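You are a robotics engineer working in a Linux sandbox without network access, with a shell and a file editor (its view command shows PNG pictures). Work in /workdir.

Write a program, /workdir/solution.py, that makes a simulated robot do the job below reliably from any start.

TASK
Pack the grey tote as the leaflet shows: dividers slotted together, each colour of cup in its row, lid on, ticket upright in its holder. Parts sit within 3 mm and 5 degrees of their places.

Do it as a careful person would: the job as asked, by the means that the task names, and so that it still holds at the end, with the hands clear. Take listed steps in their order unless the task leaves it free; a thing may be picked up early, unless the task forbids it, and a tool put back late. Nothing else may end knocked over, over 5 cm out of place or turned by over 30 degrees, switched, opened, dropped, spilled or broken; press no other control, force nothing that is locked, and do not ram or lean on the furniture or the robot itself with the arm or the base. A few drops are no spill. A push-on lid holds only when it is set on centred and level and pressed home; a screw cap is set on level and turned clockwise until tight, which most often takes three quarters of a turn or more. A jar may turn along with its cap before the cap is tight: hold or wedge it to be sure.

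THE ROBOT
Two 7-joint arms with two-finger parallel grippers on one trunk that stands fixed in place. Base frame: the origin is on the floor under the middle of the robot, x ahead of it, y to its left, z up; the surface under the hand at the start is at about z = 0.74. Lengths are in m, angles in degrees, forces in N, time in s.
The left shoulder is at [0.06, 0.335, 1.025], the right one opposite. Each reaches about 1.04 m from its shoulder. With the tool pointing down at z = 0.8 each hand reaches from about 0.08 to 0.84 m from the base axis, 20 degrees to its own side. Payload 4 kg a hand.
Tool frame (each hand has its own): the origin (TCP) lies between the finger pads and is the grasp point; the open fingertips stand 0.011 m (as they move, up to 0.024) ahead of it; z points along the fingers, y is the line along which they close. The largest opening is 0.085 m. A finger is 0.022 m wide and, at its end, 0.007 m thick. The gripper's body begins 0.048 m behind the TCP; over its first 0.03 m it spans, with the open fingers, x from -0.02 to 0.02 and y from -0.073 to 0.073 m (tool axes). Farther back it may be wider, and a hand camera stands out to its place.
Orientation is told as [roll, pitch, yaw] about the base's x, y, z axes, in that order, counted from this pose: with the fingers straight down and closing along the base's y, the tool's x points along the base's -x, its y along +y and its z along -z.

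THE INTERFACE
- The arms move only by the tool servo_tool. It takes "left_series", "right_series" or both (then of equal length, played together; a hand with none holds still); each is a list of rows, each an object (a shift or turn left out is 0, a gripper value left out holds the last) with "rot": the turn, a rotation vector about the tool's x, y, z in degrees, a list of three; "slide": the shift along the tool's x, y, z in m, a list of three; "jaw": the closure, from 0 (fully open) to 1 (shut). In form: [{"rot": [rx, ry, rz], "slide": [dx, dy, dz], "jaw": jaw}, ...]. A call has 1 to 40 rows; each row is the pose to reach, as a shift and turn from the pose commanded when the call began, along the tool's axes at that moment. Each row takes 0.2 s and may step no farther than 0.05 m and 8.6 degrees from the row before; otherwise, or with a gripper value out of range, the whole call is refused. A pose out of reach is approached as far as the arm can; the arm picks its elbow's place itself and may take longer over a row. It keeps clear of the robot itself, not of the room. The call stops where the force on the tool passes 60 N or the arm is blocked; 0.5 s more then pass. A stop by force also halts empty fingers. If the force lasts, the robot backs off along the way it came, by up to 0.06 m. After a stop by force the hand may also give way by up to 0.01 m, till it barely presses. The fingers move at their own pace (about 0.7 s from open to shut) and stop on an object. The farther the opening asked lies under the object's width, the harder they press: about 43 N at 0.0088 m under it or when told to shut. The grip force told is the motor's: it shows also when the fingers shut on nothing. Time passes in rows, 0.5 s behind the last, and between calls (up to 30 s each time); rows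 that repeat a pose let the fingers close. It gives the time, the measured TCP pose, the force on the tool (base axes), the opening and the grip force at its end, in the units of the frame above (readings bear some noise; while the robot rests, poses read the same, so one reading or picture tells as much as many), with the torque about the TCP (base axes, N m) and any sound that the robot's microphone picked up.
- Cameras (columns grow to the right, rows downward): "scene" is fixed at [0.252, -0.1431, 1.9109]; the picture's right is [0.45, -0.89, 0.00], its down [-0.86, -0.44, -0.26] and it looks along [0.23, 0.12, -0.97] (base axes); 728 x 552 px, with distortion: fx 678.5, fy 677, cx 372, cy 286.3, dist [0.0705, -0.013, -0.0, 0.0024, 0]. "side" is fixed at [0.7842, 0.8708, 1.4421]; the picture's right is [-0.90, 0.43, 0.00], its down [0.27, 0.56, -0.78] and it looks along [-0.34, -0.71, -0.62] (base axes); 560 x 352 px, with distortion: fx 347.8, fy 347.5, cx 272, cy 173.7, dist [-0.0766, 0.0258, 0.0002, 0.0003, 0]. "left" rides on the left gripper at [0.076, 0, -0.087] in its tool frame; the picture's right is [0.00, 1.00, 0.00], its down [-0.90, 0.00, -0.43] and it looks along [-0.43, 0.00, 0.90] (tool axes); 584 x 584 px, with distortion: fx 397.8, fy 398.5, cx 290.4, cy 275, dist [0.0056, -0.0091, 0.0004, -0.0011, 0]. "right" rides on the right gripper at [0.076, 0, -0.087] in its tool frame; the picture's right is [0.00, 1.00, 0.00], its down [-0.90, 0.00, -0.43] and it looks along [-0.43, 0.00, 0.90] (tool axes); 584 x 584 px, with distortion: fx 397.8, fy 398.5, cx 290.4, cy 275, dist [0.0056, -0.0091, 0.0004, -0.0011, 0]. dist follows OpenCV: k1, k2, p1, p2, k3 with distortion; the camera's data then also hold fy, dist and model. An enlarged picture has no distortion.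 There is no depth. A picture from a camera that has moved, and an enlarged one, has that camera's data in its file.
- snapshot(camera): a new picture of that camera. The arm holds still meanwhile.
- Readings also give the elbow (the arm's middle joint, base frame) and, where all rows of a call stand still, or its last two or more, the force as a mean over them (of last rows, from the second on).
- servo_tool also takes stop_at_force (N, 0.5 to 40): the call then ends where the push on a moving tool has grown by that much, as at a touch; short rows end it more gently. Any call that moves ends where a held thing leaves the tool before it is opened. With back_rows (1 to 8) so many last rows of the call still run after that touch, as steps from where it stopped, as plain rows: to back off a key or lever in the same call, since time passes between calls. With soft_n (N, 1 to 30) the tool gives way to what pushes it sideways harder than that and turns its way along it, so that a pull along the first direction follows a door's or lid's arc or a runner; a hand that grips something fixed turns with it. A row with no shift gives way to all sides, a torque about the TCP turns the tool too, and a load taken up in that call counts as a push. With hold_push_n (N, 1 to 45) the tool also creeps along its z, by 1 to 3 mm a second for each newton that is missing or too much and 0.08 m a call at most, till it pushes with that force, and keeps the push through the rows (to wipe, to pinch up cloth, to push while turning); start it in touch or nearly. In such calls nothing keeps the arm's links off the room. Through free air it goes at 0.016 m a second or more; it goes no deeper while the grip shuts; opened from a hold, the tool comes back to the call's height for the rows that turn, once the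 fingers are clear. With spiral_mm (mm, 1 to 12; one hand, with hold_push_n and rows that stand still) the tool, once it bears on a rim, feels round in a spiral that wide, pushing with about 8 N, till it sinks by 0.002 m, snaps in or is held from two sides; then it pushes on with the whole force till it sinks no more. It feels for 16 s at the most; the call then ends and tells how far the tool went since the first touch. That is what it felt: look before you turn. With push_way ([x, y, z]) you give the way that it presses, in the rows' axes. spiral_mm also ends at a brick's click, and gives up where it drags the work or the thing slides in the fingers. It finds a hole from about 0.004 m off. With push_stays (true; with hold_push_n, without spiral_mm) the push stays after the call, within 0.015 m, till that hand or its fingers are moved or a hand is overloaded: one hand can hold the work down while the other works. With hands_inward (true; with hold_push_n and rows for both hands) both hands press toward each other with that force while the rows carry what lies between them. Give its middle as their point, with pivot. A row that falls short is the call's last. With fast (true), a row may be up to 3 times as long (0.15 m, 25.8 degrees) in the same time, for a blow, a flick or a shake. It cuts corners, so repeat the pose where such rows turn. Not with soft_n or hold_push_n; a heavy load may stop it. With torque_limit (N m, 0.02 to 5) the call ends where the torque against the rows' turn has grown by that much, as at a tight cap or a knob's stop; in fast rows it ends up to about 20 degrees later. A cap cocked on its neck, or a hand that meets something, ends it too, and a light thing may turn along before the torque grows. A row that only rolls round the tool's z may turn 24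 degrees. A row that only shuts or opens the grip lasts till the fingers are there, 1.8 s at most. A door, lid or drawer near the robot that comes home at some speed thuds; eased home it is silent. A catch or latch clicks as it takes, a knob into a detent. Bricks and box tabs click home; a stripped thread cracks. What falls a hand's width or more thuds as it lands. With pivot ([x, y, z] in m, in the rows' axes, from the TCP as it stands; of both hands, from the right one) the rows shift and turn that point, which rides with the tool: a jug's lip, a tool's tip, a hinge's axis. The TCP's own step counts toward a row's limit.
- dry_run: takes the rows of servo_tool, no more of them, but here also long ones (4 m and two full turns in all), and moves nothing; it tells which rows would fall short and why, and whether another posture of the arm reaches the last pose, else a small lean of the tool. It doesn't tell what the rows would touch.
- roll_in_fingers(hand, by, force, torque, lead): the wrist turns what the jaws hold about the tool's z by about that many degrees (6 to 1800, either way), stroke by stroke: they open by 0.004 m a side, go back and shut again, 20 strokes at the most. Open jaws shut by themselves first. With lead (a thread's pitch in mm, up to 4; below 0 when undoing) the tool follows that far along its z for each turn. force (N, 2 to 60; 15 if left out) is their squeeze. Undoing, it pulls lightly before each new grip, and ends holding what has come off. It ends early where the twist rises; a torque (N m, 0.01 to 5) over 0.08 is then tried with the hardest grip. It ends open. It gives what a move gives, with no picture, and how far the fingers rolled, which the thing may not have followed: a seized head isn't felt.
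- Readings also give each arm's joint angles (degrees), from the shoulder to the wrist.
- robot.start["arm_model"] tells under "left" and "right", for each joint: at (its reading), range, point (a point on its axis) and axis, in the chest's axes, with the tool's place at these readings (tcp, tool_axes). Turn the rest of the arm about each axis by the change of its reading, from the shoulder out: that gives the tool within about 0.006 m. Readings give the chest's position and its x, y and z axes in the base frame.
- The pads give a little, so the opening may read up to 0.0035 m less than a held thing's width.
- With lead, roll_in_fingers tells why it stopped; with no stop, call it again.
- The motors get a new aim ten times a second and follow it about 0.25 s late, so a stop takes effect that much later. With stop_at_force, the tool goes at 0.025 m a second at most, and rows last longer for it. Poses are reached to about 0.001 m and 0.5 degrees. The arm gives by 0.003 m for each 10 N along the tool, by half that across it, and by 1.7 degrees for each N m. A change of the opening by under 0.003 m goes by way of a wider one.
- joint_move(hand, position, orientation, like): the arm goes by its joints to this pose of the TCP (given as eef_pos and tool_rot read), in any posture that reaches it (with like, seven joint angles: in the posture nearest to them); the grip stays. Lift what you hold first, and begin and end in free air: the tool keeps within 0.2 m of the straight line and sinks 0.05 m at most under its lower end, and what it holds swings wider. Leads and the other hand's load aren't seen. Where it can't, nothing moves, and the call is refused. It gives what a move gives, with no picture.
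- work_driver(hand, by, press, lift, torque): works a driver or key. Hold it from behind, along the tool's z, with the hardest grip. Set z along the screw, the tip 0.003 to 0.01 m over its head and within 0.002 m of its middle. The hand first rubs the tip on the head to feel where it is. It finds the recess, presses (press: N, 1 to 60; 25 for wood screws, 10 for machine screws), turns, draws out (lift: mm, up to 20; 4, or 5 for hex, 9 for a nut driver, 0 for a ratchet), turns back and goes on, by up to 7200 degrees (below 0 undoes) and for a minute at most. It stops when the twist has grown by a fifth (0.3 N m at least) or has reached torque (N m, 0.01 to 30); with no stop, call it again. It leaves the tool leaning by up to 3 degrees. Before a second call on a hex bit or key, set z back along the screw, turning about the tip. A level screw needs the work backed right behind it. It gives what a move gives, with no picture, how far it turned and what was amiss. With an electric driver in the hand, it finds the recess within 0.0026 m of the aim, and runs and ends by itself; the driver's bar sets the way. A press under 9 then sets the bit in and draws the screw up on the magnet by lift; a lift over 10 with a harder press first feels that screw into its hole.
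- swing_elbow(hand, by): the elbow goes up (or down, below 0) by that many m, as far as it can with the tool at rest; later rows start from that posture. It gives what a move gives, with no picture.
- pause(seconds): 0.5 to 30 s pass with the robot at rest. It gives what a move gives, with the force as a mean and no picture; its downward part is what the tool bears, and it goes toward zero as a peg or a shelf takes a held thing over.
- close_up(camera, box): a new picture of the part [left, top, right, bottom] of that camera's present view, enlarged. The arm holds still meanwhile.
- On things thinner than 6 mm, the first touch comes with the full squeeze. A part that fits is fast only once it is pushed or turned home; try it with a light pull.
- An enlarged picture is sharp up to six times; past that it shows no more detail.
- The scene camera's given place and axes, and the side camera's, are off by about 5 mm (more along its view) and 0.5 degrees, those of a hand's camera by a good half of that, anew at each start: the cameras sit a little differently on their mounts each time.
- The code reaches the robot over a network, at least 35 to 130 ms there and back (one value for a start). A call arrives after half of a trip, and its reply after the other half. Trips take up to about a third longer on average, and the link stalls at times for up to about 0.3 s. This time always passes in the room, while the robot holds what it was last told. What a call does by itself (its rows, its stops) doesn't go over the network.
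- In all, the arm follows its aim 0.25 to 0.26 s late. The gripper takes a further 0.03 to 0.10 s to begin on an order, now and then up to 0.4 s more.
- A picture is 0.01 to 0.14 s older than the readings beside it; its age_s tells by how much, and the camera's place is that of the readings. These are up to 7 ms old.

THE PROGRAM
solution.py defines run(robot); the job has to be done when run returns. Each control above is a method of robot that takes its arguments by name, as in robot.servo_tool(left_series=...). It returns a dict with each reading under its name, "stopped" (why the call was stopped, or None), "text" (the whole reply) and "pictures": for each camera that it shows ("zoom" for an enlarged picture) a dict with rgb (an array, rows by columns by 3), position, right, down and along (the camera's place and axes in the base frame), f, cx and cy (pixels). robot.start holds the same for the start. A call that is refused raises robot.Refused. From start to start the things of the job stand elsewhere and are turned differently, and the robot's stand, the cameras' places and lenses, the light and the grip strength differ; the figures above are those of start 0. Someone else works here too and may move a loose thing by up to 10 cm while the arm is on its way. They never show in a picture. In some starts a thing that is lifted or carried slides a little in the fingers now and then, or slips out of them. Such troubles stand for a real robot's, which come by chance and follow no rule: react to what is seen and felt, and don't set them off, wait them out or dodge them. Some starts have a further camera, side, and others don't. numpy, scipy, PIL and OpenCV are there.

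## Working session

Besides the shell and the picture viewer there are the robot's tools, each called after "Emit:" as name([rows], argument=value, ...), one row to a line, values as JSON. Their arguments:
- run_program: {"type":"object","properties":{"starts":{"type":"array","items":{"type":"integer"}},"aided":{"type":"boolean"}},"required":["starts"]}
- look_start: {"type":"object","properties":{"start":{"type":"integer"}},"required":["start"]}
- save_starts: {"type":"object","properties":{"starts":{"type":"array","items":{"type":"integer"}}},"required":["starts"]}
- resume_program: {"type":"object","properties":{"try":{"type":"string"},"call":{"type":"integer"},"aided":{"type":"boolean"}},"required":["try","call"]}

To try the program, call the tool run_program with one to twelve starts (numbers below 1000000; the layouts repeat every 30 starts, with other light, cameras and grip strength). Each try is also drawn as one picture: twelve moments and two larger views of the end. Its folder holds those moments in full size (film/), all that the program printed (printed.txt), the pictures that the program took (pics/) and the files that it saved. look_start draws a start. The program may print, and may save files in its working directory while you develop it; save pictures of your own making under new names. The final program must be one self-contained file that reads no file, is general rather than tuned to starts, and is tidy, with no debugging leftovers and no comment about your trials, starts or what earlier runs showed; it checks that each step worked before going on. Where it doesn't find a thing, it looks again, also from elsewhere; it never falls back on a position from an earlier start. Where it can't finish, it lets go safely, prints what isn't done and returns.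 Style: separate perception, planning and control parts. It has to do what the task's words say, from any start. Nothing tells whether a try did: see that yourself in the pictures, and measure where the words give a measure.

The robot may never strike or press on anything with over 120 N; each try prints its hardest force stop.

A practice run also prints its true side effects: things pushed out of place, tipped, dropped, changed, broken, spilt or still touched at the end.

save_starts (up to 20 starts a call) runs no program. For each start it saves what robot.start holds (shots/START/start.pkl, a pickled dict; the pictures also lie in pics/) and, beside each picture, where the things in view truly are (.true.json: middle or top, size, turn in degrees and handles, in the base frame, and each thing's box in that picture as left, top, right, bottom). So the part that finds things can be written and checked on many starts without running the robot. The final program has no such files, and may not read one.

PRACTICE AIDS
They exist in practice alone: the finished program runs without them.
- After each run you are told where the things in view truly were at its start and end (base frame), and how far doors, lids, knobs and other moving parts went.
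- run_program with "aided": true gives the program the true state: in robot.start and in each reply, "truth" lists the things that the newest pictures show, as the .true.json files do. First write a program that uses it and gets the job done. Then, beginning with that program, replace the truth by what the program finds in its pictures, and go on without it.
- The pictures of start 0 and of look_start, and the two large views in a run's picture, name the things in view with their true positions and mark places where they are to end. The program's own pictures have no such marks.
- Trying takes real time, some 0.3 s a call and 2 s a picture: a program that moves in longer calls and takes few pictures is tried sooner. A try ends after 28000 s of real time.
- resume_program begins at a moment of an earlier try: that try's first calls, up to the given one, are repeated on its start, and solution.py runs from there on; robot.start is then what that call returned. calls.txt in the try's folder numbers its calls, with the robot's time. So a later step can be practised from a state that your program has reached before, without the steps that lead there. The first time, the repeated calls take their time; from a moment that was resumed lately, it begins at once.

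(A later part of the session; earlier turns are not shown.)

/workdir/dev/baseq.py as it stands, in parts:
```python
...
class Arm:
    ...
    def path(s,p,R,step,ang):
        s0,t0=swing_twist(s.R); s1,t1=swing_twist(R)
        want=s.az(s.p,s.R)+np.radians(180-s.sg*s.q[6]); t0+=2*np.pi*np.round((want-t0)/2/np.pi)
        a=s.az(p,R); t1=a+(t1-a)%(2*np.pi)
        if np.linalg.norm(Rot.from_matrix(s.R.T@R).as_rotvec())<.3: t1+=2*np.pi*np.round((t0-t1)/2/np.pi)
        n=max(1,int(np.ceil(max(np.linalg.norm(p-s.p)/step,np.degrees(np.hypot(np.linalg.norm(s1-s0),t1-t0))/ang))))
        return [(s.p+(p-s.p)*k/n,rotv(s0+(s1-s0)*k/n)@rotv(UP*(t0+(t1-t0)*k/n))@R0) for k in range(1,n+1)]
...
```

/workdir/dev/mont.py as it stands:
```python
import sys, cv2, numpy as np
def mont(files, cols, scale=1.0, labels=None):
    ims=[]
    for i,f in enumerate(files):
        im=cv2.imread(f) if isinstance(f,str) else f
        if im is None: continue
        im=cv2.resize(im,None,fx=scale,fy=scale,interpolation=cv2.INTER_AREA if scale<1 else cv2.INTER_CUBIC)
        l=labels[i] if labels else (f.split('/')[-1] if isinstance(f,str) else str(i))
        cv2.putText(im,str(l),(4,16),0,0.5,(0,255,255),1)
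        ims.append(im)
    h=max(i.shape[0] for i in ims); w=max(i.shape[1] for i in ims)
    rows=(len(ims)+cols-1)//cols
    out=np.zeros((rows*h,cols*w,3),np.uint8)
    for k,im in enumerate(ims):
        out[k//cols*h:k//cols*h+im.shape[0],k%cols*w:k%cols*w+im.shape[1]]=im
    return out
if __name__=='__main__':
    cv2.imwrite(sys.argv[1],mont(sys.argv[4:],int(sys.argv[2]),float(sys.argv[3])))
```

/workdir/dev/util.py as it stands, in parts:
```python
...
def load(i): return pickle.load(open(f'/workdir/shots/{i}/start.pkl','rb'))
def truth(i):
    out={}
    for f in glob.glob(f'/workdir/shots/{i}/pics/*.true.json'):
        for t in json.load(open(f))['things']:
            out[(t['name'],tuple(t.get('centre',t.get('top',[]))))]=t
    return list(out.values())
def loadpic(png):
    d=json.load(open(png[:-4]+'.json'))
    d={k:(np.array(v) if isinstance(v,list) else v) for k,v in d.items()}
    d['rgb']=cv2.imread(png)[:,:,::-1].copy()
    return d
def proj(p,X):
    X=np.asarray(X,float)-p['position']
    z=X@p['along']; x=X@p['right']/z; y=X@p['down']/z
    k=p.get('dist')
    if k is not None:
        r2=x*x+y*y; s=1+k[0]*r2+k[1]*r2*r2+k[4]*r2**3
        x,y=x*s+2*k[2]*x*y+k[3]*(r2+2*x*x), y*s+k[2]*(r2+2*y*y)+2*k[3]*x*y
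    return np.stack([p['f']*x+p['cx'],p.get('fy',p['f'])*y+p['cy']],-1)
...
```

Emit:
run_program(starts=[3,2], aided=true)

```text
start 3: the program ran to its end; ended at 328 s after 281 calls; force stops 0; side effects: none; picture: runs/012_start3/film.png
truly, at the start (base frame, m): grey tote middle [0.566, -0.041, 0.769], turned -17.0 degrees; long divider middle [0.602, 0.313, 0.766], turned -94.0 degrees; long divider middle [0.629, 0.312, 0.766], turned -94.0 degrees; short divider middle [0.525, 0.356, 0.766], turned -94.0 degrees; short divider middle [0.552, 0.354, 0.766], turned -94.0 degrees; short divider middle [0.576, 0.315, 0.766], turned -94.0 degrees; white tasting cup middle [0.421, -0.266, 0.763], turned -87.0 degrees; white tasting cup middle [0.495, -0.42, 0.771], turned 161.0 degrees; white tasting cup middle [0.514, -0.588, 0.761], turned 11.0 degrees; white tasting cup middle [0.619, -0.573, 0.763], turned -66.0 degrees; green tasting cup middle [0.654, -0.341, 0.771], turned 152.0 degrees; green tasting cup middle [0.733, -0.592, 0.763], turned -172.0 degrees; green tasting cup middle [0.754, -0.482, 0.771], turned 60.0 degrees; green tasting cup middle [0.886, -0.372, 0.763], turned 68.0 degrees; blue tasting cup middle [0.636, -0.442, 0.771], turned 64.0 degrees; blue tasting cup middle [0.511, -0.242, 0.763], turned 103.0 degrees
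truly, at the end (base frame, m): grey tote middle [0.566, -0.041, 0.769], turned -17.0 degrees; long divider middle [0.602, 0.313, 0.766], turned -94.0 degrees; long divider middle [0.629, 0.312, 0.766], turned -94.0 degrees; short divider middle [0.525, 0.356, 0.766], turned -94.0 degrees; short divider middle [0.552, 0.354, 0.766], turned -94.0 degrees; short divider middle [0.576, 0.315, 0.766], turned -94.0 degrees; white tasting cup middle [0.421, -0.266, 0.763], turned -87.0 degrees; white tasting cup middle [0.501, -0.419, 0.771], turned 151.0 degrees; white tasting cup middle [0.514, -0.588, 0.761], turned 11.0 degrees; white tasting cup middle [0.619, -0.573, 0.763], turned -66.0 degrees; green tasting cup middle [0.653, -0.343, 0.771], turned 153.0 degrees; green tasting cup middle [0.733, -0.592, 0.763], turned -172.0 degrees; green tasting cup middle [0.754, -0.482, 0.771], turned 60.0 degrees; green tasting cup middle [0.886, -0.372, 0.763], turned 68.0 degrees; blue tasting cup middle [0.636, -0.442, 0.771], turned 64.0 degrees; blue tasting cup middle [0.509, -0.247, 0.763], turned 105.0 degrees
d18 j0.7 p0 r0  e0 [-0.2  0.1  0. ] w 23.2>23.2 g0.0 F[-1.1, -0.3, 0.6] hand [-0. -1. -1.] tilt 0 e1 [0.2 0.3 0.6] end [-0. -0.  0.] 0
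d26 j0.7 p0 r0  e0 [ 0.1  0.  -0.4] w 20.8>21.4 g0.1 F[-1.2, 0.8, 4.4] hand [-1. -1. -1.] tilt 3 e1 [ 0.1 -0.8  1.4] end [-2.  1.  0.] 0
d34 j0.7 p0 r0  e0 [0.3 0.4 0. ] w 10.5>10.5 g0.1 F[0.7, 0.5, 1.0] hand [-0. -0. -1.] tilt 0 e1 [ 0.  -1.   0.3] end [0. 0. 0.] 0
d26 j0.8 p0 r0  e0 [ 0.1  0.  -0.3] w 14.1>15.2 g0.0 F[-1.1, 0.3, 1.4] hand [-0. -1. -1.] tilt 1 e1 [-0.1  1.5  0.7] end [ 0. -1.  0.] 0
d34 j0.82 p0 r0  e0 [ 0.1  0.5 -0.3] w 9.2>9.2 g0.0 F[0.2, 0.2, 1.1] hand [-0. -0.  0.] tilt 1 e1 [1.1 0.  0. ] end [-0.  0.  0.] 0
d18 j0.8 p0 r0  e0 [-0.2  0.2 -0.2] w 16.4>16.8 g0.0 F[-0.1, 0.0, 0.9] hand [-1. -1.  0.] tilt 1 e1 [-0.7 -1.1  0.3] end [-0.  0.  0.] 0
d26 j0.7 p10 r0  e0 [0.4 0.3 0.2] w 19.9>19.9 g0.0 F[0.7, 0.4, 2.1] hand [ 1. -1. -0.] tilt 1 e1 [-1.  0.  1.] end [2. 0. 0.] 0
d26 j0.8 p10 r0  e0 [ 0.   0.4 -0.4] w 13.7>15.6 g0.1 F[-1.9, 0.5, 1.7] hand [ 0. -1. -2.] tilt 2 e1 [-0.3  0.7  1.3] end [ 1. -1.  0.] 0
d18 j0.8 p16 r0  e0 [ 0.1 -0.4  0.2] w 16.6>16.6 g0.1 F[-0.7, -0.1, 2.4] hand [ 1.  0. -1.] tilt 1 e1 [ 0.4 -0.1  1.2] end [ 1. -1.  0.] 0
d26 j0.8 p16 r0  e0 [ 0.2 -0.2 -0.5] w 13.3>14.2 g0.0 F[-0.4, -0.8, 1.2] hand [ 2. -1. -0.] tilt 1 e1 [0.2 0.7 0.5] end [ 2. -1.  0.] 0
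d26 j0.8 p0 r10  e0 [0.4 0.2 0.3] w 15.5>16.0 g0.0 F[-0.1, 1.5, 2.6] hand [-1. -4. -2.] tilt 1 e1 [-0.6 -0.2  1.1] end [-0. -2.  0.] 0
d18 j0.8 p0 r15  e0 [0.3 0.2 0.1] w 17.7>17.7 g0.1 F[1.1, -0.1, 2.4] hand [-1. -4. -1.] tilt 3 e1 [0.4 1.3 0.8] end [-2. -3.  0.] 0
d14 j0.7 p25 r0  e0 [ 0.5  0.  -0.3] w 27.2>25.7 g0.1 F[1.3, -0.2, 3.1] hand [  2.  -1. -79.] tilt 0 e1 [ 0.3 -0.1 10.5] end [3. 0. 0.] 0

start 2: the program ran to its end; ended at 398 s after 369 calls; force stops 0; side effects: none; picture: runs/012_start2/film.png
truly, at the start (base frame, m): grey tote middle [0.605, 0.057, 0.769], turned -102.0 degrees; long divider middle [0.52, 0.371, 0.766], turned -90.0 degrees; long divider middle [0.547, 0.371, 0.766], turned -90.0 degrees; short divider middle [0.44, 0.408, 0.766], turned -90.0 degrees; short divider middle [0.467, 0.408, 0.766], turned -90.0 degrees; short divider middle [0.494, 0.371, 0.766], turned -90.0 degrees; white tasting cup middle [0.705, -0.411, 0.771], turned -27.0 degrees; white tasting cup middle [0.534, -0.125, 0.761], turned 4.0 degrees; white tasting cup middle [0.446, 0.001, 0.763], turned -168.0 degrees; white tasting cup middle [0.541, -0.492, 0.763], turned -169.0 degrees; green tasting cup middle [0.636, -0.144, 0.763], turned 29.0 degrees; green tasting cup middle [0.625, -0.269, 0.771], turned 31.0 degrees; green tasting cup middle [0.559, -0.382, 0.771], turned 142.0 degrees; green tasting cup middle [0.459, -0.196, 0.771], turned -149.0 degrees; blue tasting cup middle [0.48, -0.421, 0.771], turned 2.0 degrees; blue tasting cup middle [0.707, -0.126, 0.763], turned 4.0 degrees
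truly, at the end (base frame, m): grey tote middle [0.605, 0.057, 0.769], turned -102.0 degrees; long divider middle [0.52, 0.371, 0.766], turned -90.0 degrees; long divider middle [0.547, 0.371, 0.766], turned -90.0 degrees; short divider middle [0.44, 0.408, 0.766], turned -90.0 degrees; short divider middle [0.467, 0.408, 0.766], turned -90.0 degrees; short divider middle [0.494, 0.371, 0.766], turned -90.0 degrees; white tasting cup middle [0.705, -0.411, 0.771], turned -27.0 degrees; white tasting cup middle [0.534, -0.125, 0.761], turned 4.0 degrees; white tasting cup middle [0.446, 0.001, 0.763], turned -168.0 degrees; white tasting cup middle [0.541, -0.492, 0.763], turned -169.0 degrees; green tasting cup middle [0.636, -0.144, 0.763], turned 29.0 degrees; green tasting cup middle [0.627, -0.272, 0.771], turned 30.0 degrees; green tasting cup middle [0.563, -0.382, 0.771], turned 145.0 degrees; green tasting cup middle [0.459, -0.196, 0.771], turned -149.0 degrees; blue tasting cup middle [0.479, -0.423, 0.771], turned 3.0 degrees; blue tasting cup middle [0.707, -0.126, 0.763], turned 4.0 degrees
d18 j0.7 p0 r0  e0 [-0.5 -0.2 -0.1] w 25.5>25.5 g0.1 F[0.1, -1.0, 0.7] hand [0. 0. 0.] tilt 1 e1 [ 0.7 -0.6  0.4] end [-1.  1.  0.] 0
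d26 j0.7 p0 r0  e0 [ 0.4  0.  -0.3] w 20.3>20.6 g0.0 F[0.0, 0.3, 2.8] hand [ 0.  1. -0.] tilt 0 e1 [-0.6  0.   0.9] end [-0.  0.  0.] 0
d34 j0.7 p0 r0  e0 [-0.3  0.2  0.2] w 9.8>9.8 g0.1 F[-0.2, 0.2, 1.5] hand [ 1. -1. -1.] tilt 1 e1 [1.  0.5 0.7] end [ 0. -1.  0.] 0
d26 j0.8 p0 r0  e0 [ 0.2 -0.1  0.3] w 13.7>15.0 g0.1 F[-0.7, -0.9, 1.3] hand [ 0. -0. -1.] tilt 0 e1 [-0.9 -0.3  1.2] end [-0.  0.  0.] 0
d34 j0.82 p0 r0  e0 [-0.3 -1.   0.6] w 9.3>9.3 g0.2 F[-0.1, 0.0, 0.6] hand [ 0. -0. -1.] tilt 1 e1 [-0.2  0.4  0.9] end [0. 1. 0.] 0
d18 j0.8 p0 r0  e0 [-0.6 -0.4 -0.5] w 16.7>16.7 g0.0 F[-0.5, 0.4, 2.4] hand [ 0.  0. -1.] tilt 1 e1 [0.9 0.8 0.6] end [-1.  0.  0.] 0
d26 j0.7 p10 r0  e0 [ 0.4 -0.2 -0.4] w 18.2>18.5 g0.1 F[-1.2, 0.3, 2.0] hand [ 1. -0. -1.] tilt 1 e1 [ 0.8 -0.2  1.8] end [ 1. -1.  0.] 0
d26 j0.8 p10 r0  e0 [0.2 0.2 0. ] w 13.0>14.0 g0.1 F[-0.2, -0.6, 1.4] hand [ 1. -1. -1.] tilt 2 e1 [1.  0.7 0.6] end [ 1. -1.  0.] 0
d18 j0.8 p16 r0  e0 [0.2 0.4 0.1] w 16.5>17.1 g0.1 F[-0.1, -0.2, 2.2] hand [ 2. -2. -1.] tilt 2 e1 [0.4 0.  0.8] end [1. 0. 0.] 0
d26 j0.8 p16 r0  e0 [-0.3 -0.1  0.3] w 12.2>12.9 g0.1 F[-0.4, 0.5, 2.0] hand [ 1. -0. -0.] tilt 1 e1 [-0.2  0.   0.8] end [1. 0. 0.] 0
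d26 j0.8 p0 r10  e0 [0.2 0.5 0. ] w 14.6>15.7 g0.1 F[0.7, 2.0, 2.0] hand [-1. -3. -0.] tilt 1 e1 [-0.9 -0.   0.7] end [-1. -3.  0.] 0
d18 j0.8 p0 r15  e0 [0.1 0.2 0.6] w 17.1>17.1 g0.0 F[-0.3, 1.3, 1.4] hand [-0. -3. -1.] tilt 2 e1 [ 0.2 -0.2  1. ] end [-0. -4.  0.] 0
d14 j0.7 p25 r0  e0 [-0.3  0.4  0.1] w 25.5>25.3 g0.0 F[0.9, -0.3, 1.1] hand [ -1.  -4. -80.] tilt 0 e1 [ 0.4  0.2 10.3] end [2. 1. 0.] 0
```

```bash
cd /workdir && ls runs/012_start3/pics/*_right.png | head -30 | tr '\n' ' '; python3 dev/mont.py v/a.png 3 0.85 $(ls runs/012_start3/pics/*_right.png | sed -n '2p;4p;6p;8p;9p;20p')
```

```text
runs/012_start3/pics/000_right.png runs/012_start3/pics/017_right.png runs/012_start3/pics/025_right.png runs/012_start3/pics/038_right.png runs/012_start3/pics/047_right.png runs/012_start3/pics/060_right.png runs/012_start3/pics/070_right.png runs/012_start3/pics/082_right.png runs/012_start3/pics/093_right.png runs/012_start3/pics/106_right.png runs/012_start3/pics/117_right.png runs/012_start3/pics/135_right.png runs/012_start3/pics/143_right.png runs/012_start3/pics/155_right.png runs/012_start3/pics/166_right.png runs/012_start3/pics/179_right.png runs/012_start3/pics/189_right.png runs/012_start3/pics/205_right.png runs/012_start3/pics/213_right.png runs/012_start3/pics/223_right.png runs/012_start3/pics/229_right.png runs/012_start3/pics/249_right.png runs/012_start3/pics/261_right.png runs/012_start3/pics/279_right.png runs/012_start3/pics/285_right.png runs/012_start3/pics/304_right.png runs/012_start3/pics/317_right.png 
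```

View /workdir/v/a.png

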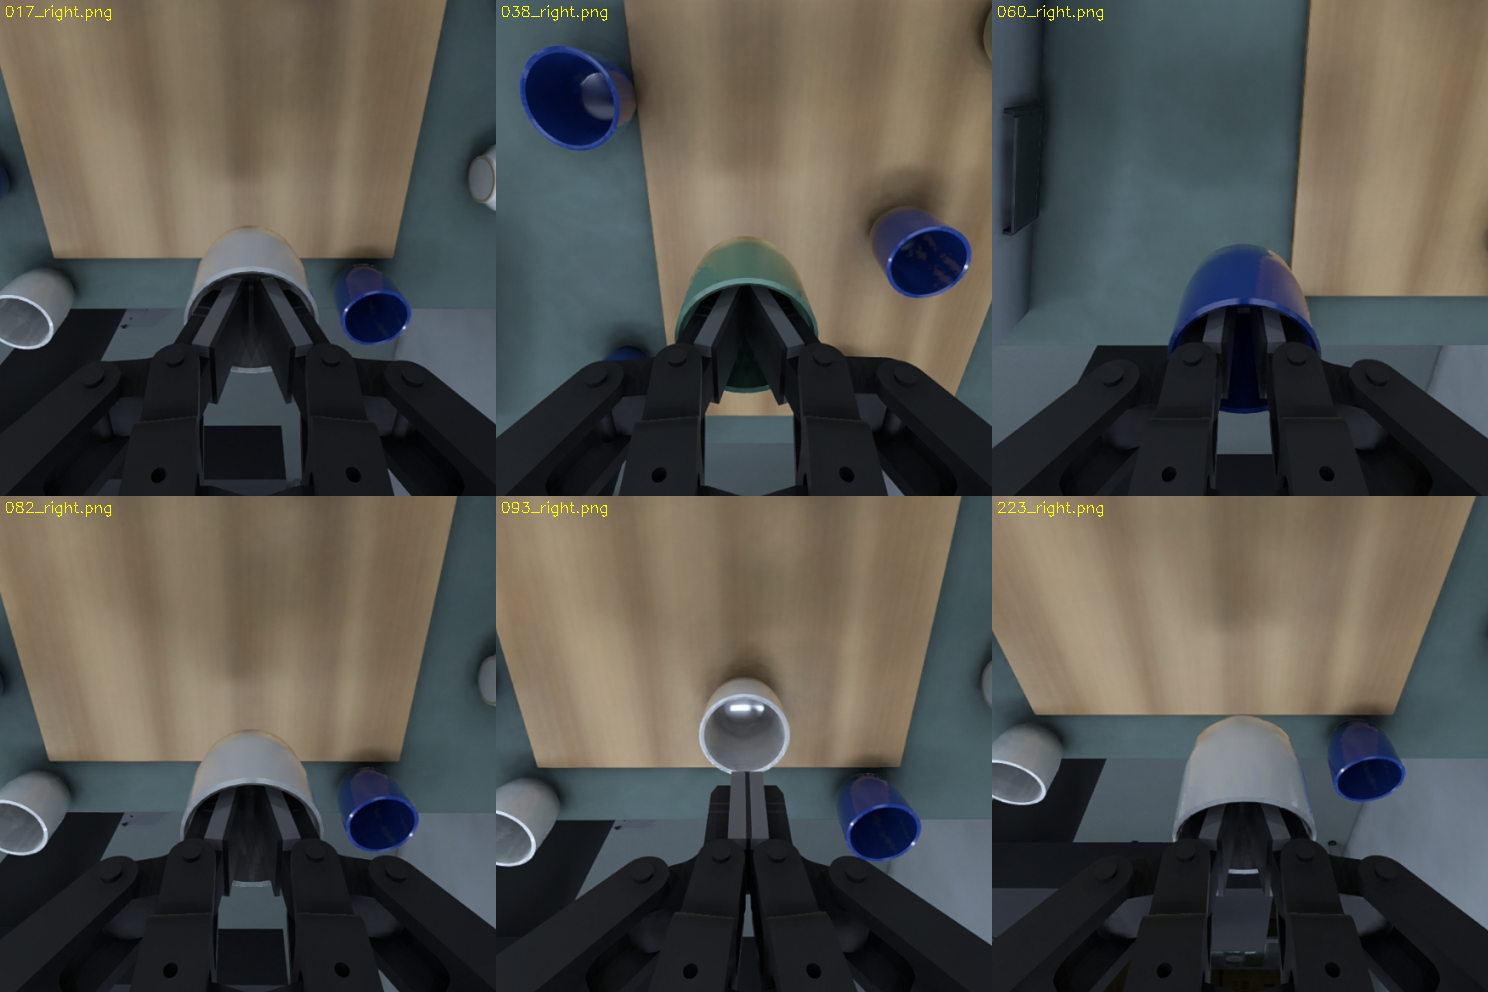

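```bash
cd /workdir
cat > src/a_head.py <<'EOF'
"""Packs the grey tote: dividers, cups by colour, lid and ticket.

After the shared geometry and the sizes of the parts, the file has four
parts: perception (pictures to poses), planning (reach, clearance, grips and
viewpoints), control (the arms) and the job itself. Lengths are in metres and
angles in radians unless a name says otherwise.
"""
import itertools
from dataclasses import dataclass, field, replace

import cv2
import numpy as np
from scipy.spatial.transform import Rotation

# ================================================================= geometry

X, Y, Z = np.eye(3)
MM = 0.001
DEG = np.pi / 180


def norm(v):
    return np.linalg.norm(v, axis=-1)


def unit(v):
    return v / np.maximum(norm(v), 1e-12)[..., None]


def turn(vector):
    """Rotation matrix of a rotation vector."""
    return cv2.Rodrigues(np.asarray(vector, float))[0]


def turn_vector(matrix):
    return Rotation.from_matrix(matrix).as_rotvec()


def angle_between(a, b):
    return np.arctan2(norm(np.cross(a, b)), np.dot(a, b))


def swing(a, b):
    """Rotation vector of the shortest turn that takes direction a to b."""
    return unit(np.cross(a, b)) * angle_between(a, b)


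def wrap(angle, period=2 * np.pi):
    return (angle + period / 2) % period - period / 2


def heading(v):
    return np.arctan2(v[1], v[0])


def level(angle):
    """Level unit vector with this heading."""
    return np.array([np.cos(angle), np.sin(angle), 0.0])


def corners(low, high):
    return np.array(list(itertools.product(*zip(low, high))), float)


def circle(radius, height, count=32):
    angles = np.arange(count) * 2 * np.pi / count
    return np.stack([radius * np.cos(angles), radius * np.sin(angles), np.full(count, height)], 1)


class Pose:
    """A rigid transform: position p and rotation R."""

    def __init__(self, p=(0, 0, 0), R=None):
        self.p = np.array(p, float)
        self.R = np.eye(3) if R is None else np.array(R, float)

    @staticmethod
    def flat(x, y, z, yaw=0.0):
        return Pose((x, y, z), turn(Z * yaw))

    @staticmethod
    def of(step):
        """The pose made of a shift (three values) and a rotation vector."""
        return Pose(step[:3], turn(step[3:]))

    def __matmul__(self, other):
        return Pose(self.p + self.R @ other.p, self.R @ other.R)

    def __call__(self, points):
        return np.asarray(points) @ self.R.T + self.p

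    def local(self, points):
        return (np.asarray(points) - self.p) @ self.R

    def inverse(self):
        return Pose(-self.R.T @ self.p, self.R.T)

    def shifted(self, by):
        return Pose(self.p + by, self.R)

    def step_to(self, other):
        """Shift and rotation vector, in this pose's axes, that lead to the other."""
        return np.concatenate([self.local(other.p), turn_vector(self.R.T @ other.R)])

    @property
    def yaw(self):
        return heading(self.R[:, 0])

    @property
    def tilt(self):
        return angle_between(self.R[:, 2], Z)


HALF_TURN = Pose.flat(0, 0, 0, np.pi)

# ============================================================ the work's sizes
# Each part's frame has its origin under the middle of the part, z up and x
# along its length. The tote's ticket holder is on its -y wall.

TABLE = 0.74
BOARD = 8 * MM
TOTE = np.array([235, 177, 58]) * MM
TOTE_WALL, TOTE_FLOOR, PITCH = 3 * MM, 4 * MM, 58 * MM
HOLDER_LOW, HOLDER_HIGH = np.array([-34, -95.5, 9]) * MM, np.array([34, -88.5, 35]) * MM
LONG, SHORT = np.array([228, 3, 36]) * MM, np.array([170, 3, 36]) * MM
LID, LID_PLUG = np.array([235, 177, 9]) * MM, 6 * MM
HANDLE = np.array([80, 14, 18]) * MM
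TICKET = np.array([60, 1.5, 70]) * MM
CUP_HEIGHT, CUP_RADIUS, CUP_BORE = 46 * MM, 23 * MM, 20.5 * MM
CUP_PROFILE = np.array([(0, 14.5), (2, 14.5), (8, 20), (22, 22.4), (35, 22.9), (46, 23)]) * MM
LEAFLET = np.array([155, 410, 260]) * MM

# Where the parts belong, in the tote's frame.
LONG_PLACES = [Pose.flat(0, y * PITCH, TOTE_FLOOR) for y in (0.5, -0.5)]
SHORT_PLACES = [Pose.flat(x * PITCH, 0, TOTE_FLOOR, np.pi / 2) for x in (0, -1, 1)]
CUP_PLACES = [(colour, Pose.flat(x * PITCH, y * PITCH, TOTE_FLOOR))
              for colour, y in (("blue", 1), ("green", 0), ("white", -1))
              for x in (-1.5, -0.5, 0.5, 1.5)]
LID_PLACE = Pose.flat(0, 0, TOTE[2] - LID_PLUG)
TICKET_PLACE = Pose.flat(0, -90 * MM, 12 * MM)


def block(size, base=0.0):
    """Low and high corner of a box that stands centred at this height."""
    return size * (-0.5, -0.5, 0) + Z * base, size * (0.5, 0.5, 1) + Z * base


# ============================================================ the hand's sizes

DOWN = np.diag([-1.0, 1.0, -1.0])
CAMERA = Pose((0.076, 0, -0.087), np.array([[0, 1, 0], [-0.9028, 0, -0.43], [-0.43, 0, 0.9028]]).T)


def fingertip(opening):
    """How far the fingertips stand ahead of the TCP at this opening."""
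    return np.sqrt(0.0571 ** 2 - (opening / 2 - 0.0049) ** 2) - 0.0325


def hand_parts(opening):
    """The hand as convex pieces, each given by its corners in the tool frame."""
    face, tip = opening / 2 / MM, fingertip(opening) / MM
    shut = 1 - opening / 0.085
    knee = (62 - 7 * shut ** 2, -87 + 23 * shut)
    outlines = [
        (11, [(face, tip), (face + 7, tip), (face + 7, tip - 37.5), (face, tip - 37.5)]),
        (7, [(face + 7, tip - 6), (face + 13.5, tip - 8), (face + 13.5, tip - 40), (face + 7, tip - 40)]),
        (14, [(face + 1, tip - 39), (face + 14, tip - 39), (face + 31, tip - 46), (face + 32, tip - 55),
              (face + 1, tip - 52)]),
        (19.5, [(face + 1, tip - 43), (face + 14, tip - 43), (22, -78), (6, -78)]),
        (14, [(face + 19, tip - 53), (face + 32, tip - 49), (knee[0] + 9, knee[1]), (knee[0], knee[1] - 8),
              (30, -85), (22, -72)])]
    parts = [np.array([(x, side * y, z) for x in (-half, half) for y, z in outline])
             for half, outline in outlines for side in (-1, 1)]
    parts += [corners((-30, -38, -100), (30, 38, -64)), corners((-45, -45, -135), (45, 45, -100)),
              corners((58, -20, -120), (101, 20, -81)), corners((-56, -25, -126), (-28, 25, -82)),
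              corners((-47, -47, -200), (83, 47, -135))]
    return [part * MM for part in parts]
EOF
cat > src/b_view.py <<'EOF'


# =============================================================== perception
# ---------------------------------------------------------------- pictures


class Mount:
    """How a hand's camera truly sits, against its given place."""

    SLACK = np.array([3 * MM] * 3 + [0.35 * DEG] * 3)

    def __init__(self):
        self.error = Pose()
        self.known = False


class View:
    """A picture of a hand's camera, with its geometry."""

    def __init__(self, picture, mount, opening):
        self.rgb = cv2.GaussianBlur(picture["rgb"].astype(np.float32), (0, 0), 0.7)
        self.slopes = [cv2.Sobel(self.rgb, -1, *order, scale=1 / 8) for order in ((1, 0), (0, 1))]
        left, _, right = np.linalg.svd(np.stack([picture[axis] for axis in ("right", "down", "along")], 1))
        self.given = Pose(picture["position"], left @ right)
        self.mount = mount
        self.focal = np.array([picture["f"], picture.get("fy", picture["f"])])
        self.centre = np.array([picture["cx"], picture["cy"]])
        self.lens = picture.get("dist", np.zeros(5))
        self.free = np.zeros(self.rgb.shape[:2], np.float32)
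        self.free[3:-3, 3:-3] = 1
        tool = self.given @ CAMERA.inverse()
        for part in hand_parts(opening)[:11]:
            self.cover(tool(part), 5 if mount.known else 14)

    @property
    def camera(self):
        return self.given @ self.mount.error

    def project(self, points):
        local = self.camera.local(points)
        x, y = np.moveaxis(np.clip(local[..., :2] / np.maximum(local[..., 2:], 1e-3), -2, 2), -1, 0)
        k1, k2, p1, p2, k3 = self.lens
        r2 = np.minimum(x * x + y * y, 1.5)
        scale = 1 + r2 * (k1 + r2 * (k2 + r2 * k3))
        bent = (x * scale + 2 * p1 * x * y + p2 * (r2 + 2 * x * x),
                y * scale + 2 * p2 * x * y + p1 * (r2 + 2 * y * y))
        return np.stack(bent, -1) * self.focal + self.centre

    def hull(self, points):
        """Pixels round the image of a convex thing, and which of its points they are."""
        pixels = self.project(points).astype(np.float32)
        order = cv2.convexHull(pixels, returnPoints=False).ravel()
        return pixels[order], order

    def cover(self, points, margin=3):
        """Marks the image of a convex thing as hiding what lies behind it."""
        outline = np.round(self.hull(points)[0]).astype(np.int32)
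        cv2.fillConvexPoly(self.free, outline, 0)
        cv2.polylines(self.free, [outline], True, 0, 2 * margin)

    def without(self, *things):
        """A copy of this view in which these convex things are covered."""
        other = object.__new__(View)
        other.__dict__ = dict(self.__dict__, free=self.free.copy())
        for points in things:
            other.cover(points)
        return other

    @staticmethod
    def sample(image, pixels):
        grid = pixels.reshape(len(pixels), -1, 2).astype(np.float32)
        return cv2.remap(image, grid, None, cv2.INTER_LINEAR).reshape(pixels.shape[:-1] + image.shape[2:])

    def shows(self, pixels):
        return self.sample(self.free, pixels) > 0.99

    def colours(self, points):
        """Colours at those of the points that the picture shows."""
        pixels = self.project(points)
        return self.sample(self.rgb, pixels)[self.shows(pixels)]

    def edge_strength(self, pixels, normals, bright):
        """How clearly an edge with these normals runs through the pixels.

        Where bright is not 0, it tells on which side the edge must be lighter.
        """
        gx, gy = (self.sample(slope, pixels) for slope in self.slopes)
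        nx, ny = normals[..., :1], normals[..., 1:]
        across, along = gx * nx + gy * ny, gy * nx - gx * ny
        strength = np.where(bright == 0, norm(across) / np.sqrt(3), across.mean(-1) * bright)
        return strength - 0.5 * norm(along) / np.sqrt(3)


# ------------------------------------------------------------- edge models
# A model lists the edges that a view shows of a thing, in the thing's frame:
# an array of (point, tangent, way to the lighter side or 0) for each sample.


def line(start, end, bright=(0, 0, 0), spacing=4 * MM, trim=2 * MM):
    start, end = np.array(start, float), np.array(end, float)
    length = norm(end - start)
    along = np.linspace(trim, length - trim, max(3, int(length / spacing)))
    way = (end - start) / length
    return np.stack(np.broadcast_arrays(start + along[:, None] * way, way, np.array(bright, float)), 1)


def ring(radius, height, bright=0, count=36):
    out = circle(1, 0, count)
    return np.stack([out * radius + Z * height, np.cross(Z, out), out * bright], 1)


def rectangle(size, height, bright=0, **style):
    """The four sides of a level rectangle, each with its outward direction."""
    for out, along in ((X, Y), (-X, Y), (Y, X), (-Y, X)):
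        middle, half = out * size / 2 + Z * height, along * size / 2
        yield out, line(middle - half, middle + half, -out * bright, **style)


def outline(view, pose, points, count=56):
    """Edge samples round the image of a convex thing."""
    pixels, order = view.hull(pose(points))
    loop = points[np.append(order, order[0])]
    lengths = norm(np.roll(pixels, -1, 0) - pixels) + 1e-6
    ends = np.cumsum(lengths)
    at = (np.arange(count) + 0.5) / count * ends[-1]
    index = np.searchsorted(ends, at)
    sides = loop[index + 1] - loop[index]
    share = (ends[index] - at) / lengths[index]
    return np.stack([loop[index + 1] - sides * share[:, None], unit(sides), np.zeros((count, 3))], 1)


def rim_edges(size, eye):
    """Top edges of a box that stand out against what lies below."""
    return [edges for out, edges in rectangle(size, size[2], trim=6 * MM) if out @ eye < abs(out) @ size / 2]


def tote_edges(view, pose):
    eye = pose.local(view.camera.p)
    edges = []
    for out, outer in rectangle(TOTE, TOTE[2], 1, trim=6 * MM):
        edges.append(outer if out @ eye < abs(out) @ TOTE / 2 else outer[::4])
    return np.concatenate(edges)


def lid_edges(view, pose):
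    edges = rim_edges(LID, pose.local(view.camera.p))
    handle = outline(view, pose, corners(*block(HANDLE, LID[2])))
    return np.concatenate(edges + [handle])


def strip_edges(size):
    """Model of a divider seen from above: its top face is a light strip."""
    edges = np.concatenate([
        line((-size[0] / 2, side * size[1] / 2, size[2]), (size[0] / 2, side * size[1] / 2, size[2]), -side * Y)
        for side in (-1, 1)] + [
        line((side * size[0] / 2, -0.4 * MM, size[2]), (side * size[0] / 2, 0.4 * MM, size[2]), -side * X, trim=0)
        for side in (-1, 1)])
    return lambda view, pose: edges


def plate_edges(size):
    points = corners(*block(size))
    return lambda view, pose: outline(view, pose, points, 90)


CUP_POINTS = np.concatenate([circle(radius, height) for height, radius in CUP_PROFILE])
CUP_RIM, CUP_LIP = ring(CUP_RADIUS, CUP_HEIGHT), ring(CUP_BORE, CUP_HEIGHT)


def cup_edges(view, pose):
    edges, eye = outline(view, pose, CUP_POINTS), pose.local(view.camera.p)
    if eye[2] - CUP_HEIGHT < 0.3 * norm(eye):
        return edges
    near = CUP_RIM[:, 0, :2] @ eye[:2] > CUP_RADIUS ** 2
    return np.concatenate([edges, CUP_RIM[near], CUP_LIP])


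def cup_rim_edges(view, pose):
    return np.concatenate([CUP_RIM, CUP_LIP])


# ------------------------------------------------------------ fitting edges


def place_edges(view, pose, model):
    """A model's samples as points, pixels, image normals and lighter sides."""
    edges = model(view, pose)
    points = pose(edges[:, 0])
    pixels, ahead, aside = view.project(points + 1e-4 * np.stack([0 * points, *(
        edges[:, k] @ pose.R.T for k in (1, 2))]))
    normals = unit(ahead - pixels) @ [[0, 1], [-1, 0]]
    return points, pixels, normals, np.sign(((aside - pixels) * normals).sum(1))


def match_edges(view, pose, model, reach):
    """Seeks the picture's edge within reach (pixels) of each sample shown.

    Gives the samples that found one (in the thing's frame), where they found
    it, their normals, and how many samples were shown.
    """
    points, pixels, normals, bright = place_edges(view, pose, model)
    shown = view.shows(pixels)
    if not shown.any():
        return np.zeros((0, 3)), np.zeros((0, 2)), np.zeros((0, 2)), 0
    points, pixels, normals, bright = points[shown], pixels[shown], normals[shown], bright[shown]
    offsets = np.arange(-np.ceil(reach) - 1, np.ceil(reach) + 1.1, 0.5)
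    probes = pixels[:, None] + normals[:, None] * offsets[:, None]
    strength = view.edge_strength(probes, normals[:, None], bright[:, None])
    before, here, after = strength[:, :-4], strength[:, 2:-2], strength[:, 4:]
    peaks = (here >= strength[:, 1:-3]) & (here > strength[:, 3:-1]) & (here > 2.0)
    merit = np.sqrt(np.abs(here)) * peaks * np.exp(-0.7 * (offsets[2:-2] / reach) ** 2)
    best = np.arange(len(points)), merit.argmax(1)
    bend = np.minimum(before[best] - 2 * here[best] + after[best], -1e-6)
    offset = offsets[2:-2][best[1]] + np.clip(0.5 * (before[best] - after[best]) / bend, -0.5, 0.5)
    found = merit[best] > 0
    return pose.local(points[found]), (pixels + normals * offset[:, None])[found], normals[found], shown.sum()


@dataclass
class Fit:
    pose: Pose
    support: float
    shown: int
    doubt: np.ndarray

    def good(self, support=0.6, shown=30):
        return self.support >= support and self.shown >= shown


def slack(x, y, z, roll, pitch, yaw):
    """How far a guess may be off, in mm and degrees along the thing's axes."""
    return np.array([x * MM, y * MM, z * MM, roll * DEG, pitch * DEG, yaw * DEG])


def fit_edges(views, model, guess, spread, reach=8.0, mounts=()):
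    """Moves a model until its edges lie on those of the pictures.

    The given mounts are adjusted along with the pose.
    """
    pose, noise = guess, 1.0
    sigma = np.concatenate([spread] + [Mount.SLACK] * len(mounts))
    reaches = [reach * 0.6 ** k for k in range(8) if reach * 0.6 ** k > 2] + [2.0, 1.5]
    for span in reaches:
        matches = [match_edges(view, pose, model, span) for view in views]
        tolerance = span / 3
        for _ in range(4):
            rows, errors = [], []
            for view, (local, seen, normals, _) in zip(views, matches):
                points, camera = pose(local), view.camera
                rays = camera.local(points)
                pull = normals * view.focal / rays[:, 2:]
                pull = np.column_stack([pull, -(pull * rays[:, :2]).sum(1) / rays[:, 2]])
                own = pull @ camera.R.T @ pose.R
                moves = np.hstack([pull, np.cross(rays, pull)])
                rows.append(np.hstack([own, np.cross(local, own)] + [-moves * (view.mount is m) for m in mounts]))
                errors.append(((view.project(points) - seen) * normals).sum(1))
            rows, errors = np.vstack(rows), np.concatenate(errors)
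            weights = 1 / (1 + (errors / tolerance) ** 2) ** 2 / (noise * span / 1.5) ** 2
            drift = np.concatenate([guess.step_to(pose)] + [Pose().step_to(m.error) for m in mounts])
            stiffness = rows.T * weights @ rows + np.diag(sigma ** -2.0)
            step = -np.linalg.solve(stiffness, rows.T @ (weights * errors) + drift / sigma ** 2)
            pose = pose @ Pose.of(step[:6])
            for k, mount in enumerate(mounts, 1):
                mount.error = mount.error @ Pose.of(step[6 * k:6 * k + 6])
    shown = sum(match[3] for match in matches)
    support = (np.abs(errors) < 0.8).sum() / max(shown, 1)
    return Fit(pose, support, shown, np.sqrt(np.diag(np.linalg.inv(stiffness))))


def scan(views, model, pose, shifts):
    """How well a model's edges are borne out at each of these small shifts."""
    total, count = np.zeros(len(shifts)), np.zeros(len(shifts))
    for view in views:
        points, pixels, normals, bright = place_edges(view, pose, model)
        middle = points.mean(0)
        probes = pixels + (view.project(middle + shifts) - view.project(middle))[:, None]
        strength = np.maximum(view.edge_strength(probes, normals, bright), 0)
        shown = view.shows(probes)
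        total += (strength / (strength + 5) * shown).sum(1)
        count += shown.sum(1)
    return total / (count + 15)


def level_shifts(span, step):
    ticks = np.arange(-span, span + step / 2, step)
    return np.array([(x, y, 0) for x in ticks for y in ticks])
EOF
cat > dev/t.py <<'EOF'
"""helpers for offline tests of the src parts"""
import sys, glob, json, os, re, time
sys.path.insert(0,'/workdir/dev')
import numpy as np, cv2
from util import loadpic, truth, mont
src=''.join(open(f).read() for f in sorted(glob.glob('/workdir/src/*.py')))
open('/tmp/sol.py','w').write(src); sys.path.insert(0,'/tmp')
import importlib, sol
from sol import *
np.set_printoptions(precision=2,suppress=True,linewidth=160)
def mkview(png,mount=None,opening=0.085):
    v=View(loadpic(png),mount or Mount(),opening); v.name=png; return v
def draw(view,items=(),mask=True,scale=1):
    im=np.clip(view.rgb[:,:,::-1]*1.2,0,255).astype(np.uint8).copy()
    if mask: im[view.free<.5,2]=np.minimum(im[view.free<.5,2].astype(int)+50,255)
    im=cv2.resize(im,None,fx=scale,fy=scale,interpolation=cv2.INTER_CUBIC)
    for it in items:
        pose,model=it[:2]; col=it[2] if len(it)>2 else (0,0,255)
        for u,v in (place_edges(view,pose,model)[1]+.5)*scale-.5:
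            if 0<=u<im.shape[1]-1 and 0<=v<im.shape[0]-1: im[int(round(v)),int(round(u))]=col
    return im
def survey(s,run='010'):
    d=f'/workdir/runs/{run}_start{s}/pics'; ml,mr=Mount(),Mount()
    return [mkview(f,ml) for f in sorted(glob.glob(d+'/*_left.png'))[1:3]]+[mkview(f,mr) for f in sorted(glob.glob(d+'/*_right.png'))[1:5]]
def true_tote(s):
    t=[t for t in truth(s%30) if 'tote' in t['name']][0]
    return Pose.flat(*t['centre'][:2],0.74,t['yaw']*DEG)@Pose((0,.0035,0))
def show(p): return f"{np.round(p.p*1000,1)} yaw {p.yaw/DEG:.2f} tilt {p.tilt/DEG:.2f}"
EOF
cat > /tmp/a.py <<'EOF'
import sys; sys.path.insert(0,'dev')
from t import *
m=Mount()
vs=[mkview(f'runs/004_start0/pics/{i}_left.png',m) for i in ['003','006','008','010','013','015','017','020']]
t0=time.time(); f=fit_edges(vs,tote_edges,true_tote(0),slack(10,10,3,.1,.1,3),12,[m]); print(time.time()-t0)
print(show(f.pose),f.support,f.shown,f.doubt*1000,Pose().step_to(m.error)*[1e3,1e3,1e3,57.3,57.3,57.3]); print(np.load('dev/cal0L.npy')*1000)
m2=Mount(); m2.known=True; m.known=True
ims=[draw(mkview('runs/004_start0/pics/003_left.png',m),[(f.pose,tote_edges)]),draw(mkview('runs/012_start3/pics/093_right.png',m2,0.0)),draw(mkview('runs/012_start3/pics/082_right.png',m2,0.015))]
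cv2.imwrite('v/a.png',np.hstack(ims))
EOF
python3 /tmp/a.py
```

```text
0.23543095588684082
[481.   58.5 740. ] yaw 96.16 tilt 0.07 0.9863325740318907 1317 [0.05 0.05 0.27 1.02 0.94 4.51 0.73 0.45 0.29 1.24 1.66 4.39] [ 2.3   1.64 -4.93  0.5   0.2   0.04]
[ 481.1    58.5   797.11 1681.93  117.25   88.27    0.94    0.64   -3.46    6.08    6.8    -2.41]
```

View /workdir/v/a.png

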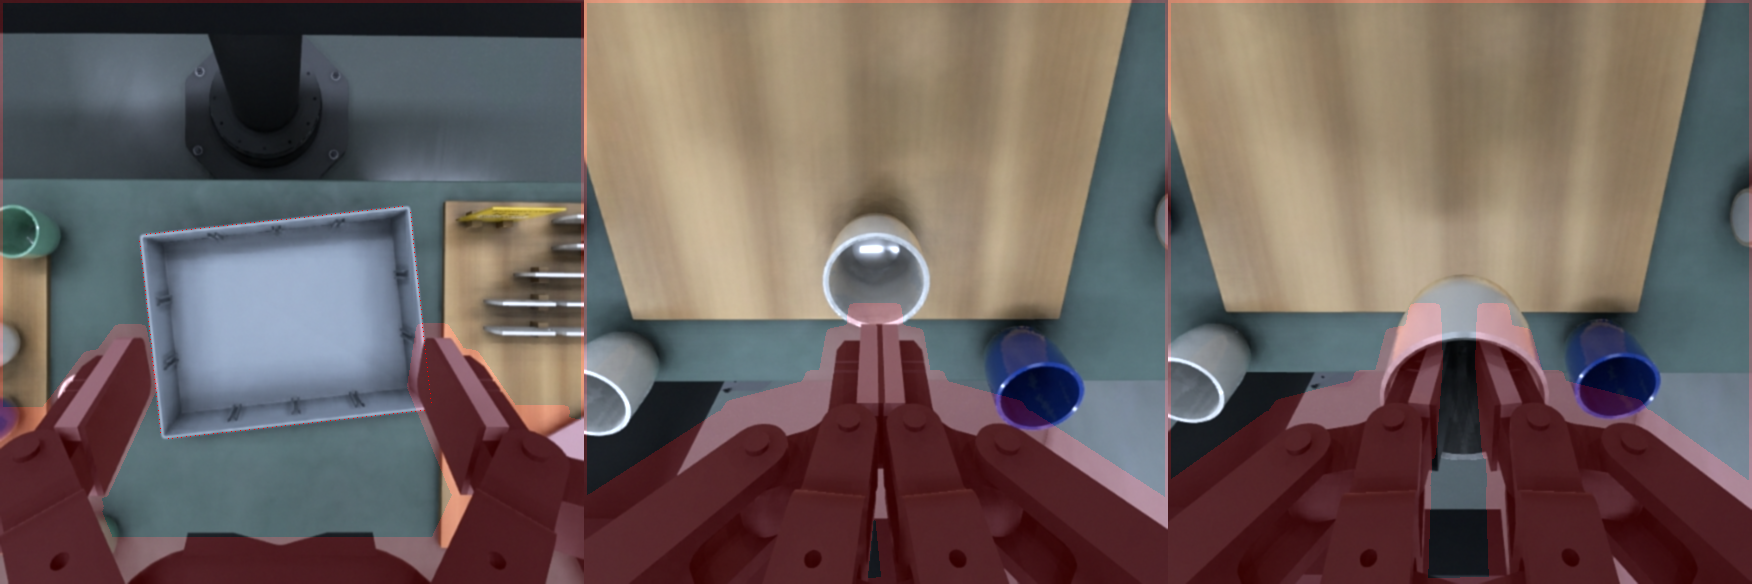

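```bash
cd /workdir && cat > /tmp/a.py <<'EOF'
import sys; sys.path.insert(0,'dev')
from t import *
for s in (1,2,3,5,7,11,13,18):
    vs=survey(s); out={}
    for t in truth(s):
        if 'cup' not in t['name']: continue
        c=np.array(t['centre']); P=c+circle(.012,0,12).tolist()+0
        P=np.concatenate([c+circle(r,0,12) for r in (.006,.012,.016)])
        for v in vs:
            col=v.colours(P)
            if len(col)==len(P): out.setdefault((t['name'][:1],t['tilt']>40),[]).append(np.median(col,0))
    T=true_tote(s)
    out['tote',0]=[np.median(v.colours(T(circle(.03,.004))),0) for v in vs if len(v.colours(T(circle(.03,.004))))>20]
    print(s)
    for k in sorted(out):
        a=np.array(out[k]); ch=a/a.sum(1,keepdims=True)
        print('  ',k,len(a),'lum',int(a.mean(1).min()),int(a.mean(1).max()),'chroma',np.round(ch.min(0)*100).astype(int),np.round(ch.max(0)*100).astype(int))
EOF
python3 /tmp/a.py
```

```text
1
   ('b', False) 3 lum 37 50 chroma [10 25 41] [29 30 65]
   ('b', True) 2 lum 77 80 chroma [18 26 55] [19 26 57]
   ('g', False) 10 lum 48 66 chroma [25 38 30] [31 40 35]
   ('g', True) 2 lum 121 133 chroma [26 38 35] [27 38 35]
   ('tote', 0) 3 lum 146 163 chroma [30 32 37] [31 33 37]
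   ('w', False) 5 lum 89 110 chroma [31 33 34] [32 34 36]
   ('w', True) 6 lum 156 187 chroma [32 33 35] [32 33 35]
2
   ('b', False) 5 lum 30 37 chroma [ 9 22 53] [20 27 67]
   ('g', False) 10 lum 29 66 chroma [24 38 34] [26 42 36]
   ('tote', 0) 3 lum 149 171 chroma [29 33 37] [30 33 38]
   ('w', False) 9 lum 59 113 chroma [31 33 36] [31 33 36]
   ('w', True) 3 lum 199 213 chroma [31 33 35] [31 33 36]
3
   ('b', False) 7 lum 32 65 chroma [19 25 46] [26 29 55]
   ('g', False) 9 lum 53 89 chroma [25 37 33] [30 39 37]
   ('tote', 0) 3 lum 149 171 chroma [29 33 38] [29 33 38]
   ('w', False) 5 lum 69 130 chroma [30 33 33] [34 33 37]
   ('w', True) 1 lum 181 181 chroma [31 33 36] [31 33 36]
5
   ('b', False) 5 lum 22 44 chroma [17 25 51] [21 28 56]
   ('g', False) 8 lum 35 78 chroma [25 38 30] [31 41 36]
   ('g', True) 2 lum 111 117 chroma [28 38 33] [28 39 34]
   ('tote', 0) 3 lum 115 161 chroma [29 33 35] [31 33 38]
   ('w', False) 13 lum 59 92 chroma [33 33 32] [35 34 34]
7
   ('b', False) 3 lum 16 29 chroma [ 9 23 59] [15 26 68]
   ('b', True) 1 lum 89 89 chroma [19 27 54] [19 27 54]
   ('g', False) 10 lum 44 68 chroma [26 37 33] [28 40 35]
   ('tote', 0) 2 lum 141 151 chroma [30 33 36] [31 34 37]
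   ('w', False) 9 lum 71 101 chroma [32 33 33] [34 34 35]
11
   ('b', False) 1 lum 34 34 chroma [17 26 57] [17 26 57]
   ('b', True) 2 lum 69 74 chroma [19 26 53] [20 27 54]
   ('g', False) 13 lum 47 66 chroma [25 39 30] [32 41 35]
   ('tote', 0) 3 lum 111 125 chroma [30 33 37] [30 33 37]
   ('w', False) 8 lum 79 104 chroma [31 33 31] [35 34 35]
13
   ('b', False) 7 lum 22 33 chroma [ 8 22 53] [20 28 69]
   ('g', False) 12 lum 39 65 chroma [25 38 33] [27 40 35]
   ('tote', 0) 3 lum 135 166 chroma [30 33 36] [31 33 37]
   ('w', False) 5 lum 76 111 chroma [32 33 33] [33 34 34]
   ('w', True) 4 lum 182 200 chroma [32 33 34] [32 33 34]
18
   ('b', False) 3 lum 28 34 chroma [22 27 48] [25 27 51]
   ('b', True) 3 lum 66 79 chroma [22 27 49] [23 28 51]
   ('g', False) 14 lum 30 64 chroma [26 38 30] [30 41 35]
   ('tote', 0) 3 lum 134 138 chroma [30 33 34] [33 34 37]
   ('w', False) 12 lum 61 101 chroma [32 33 31] [36 34 35]
```

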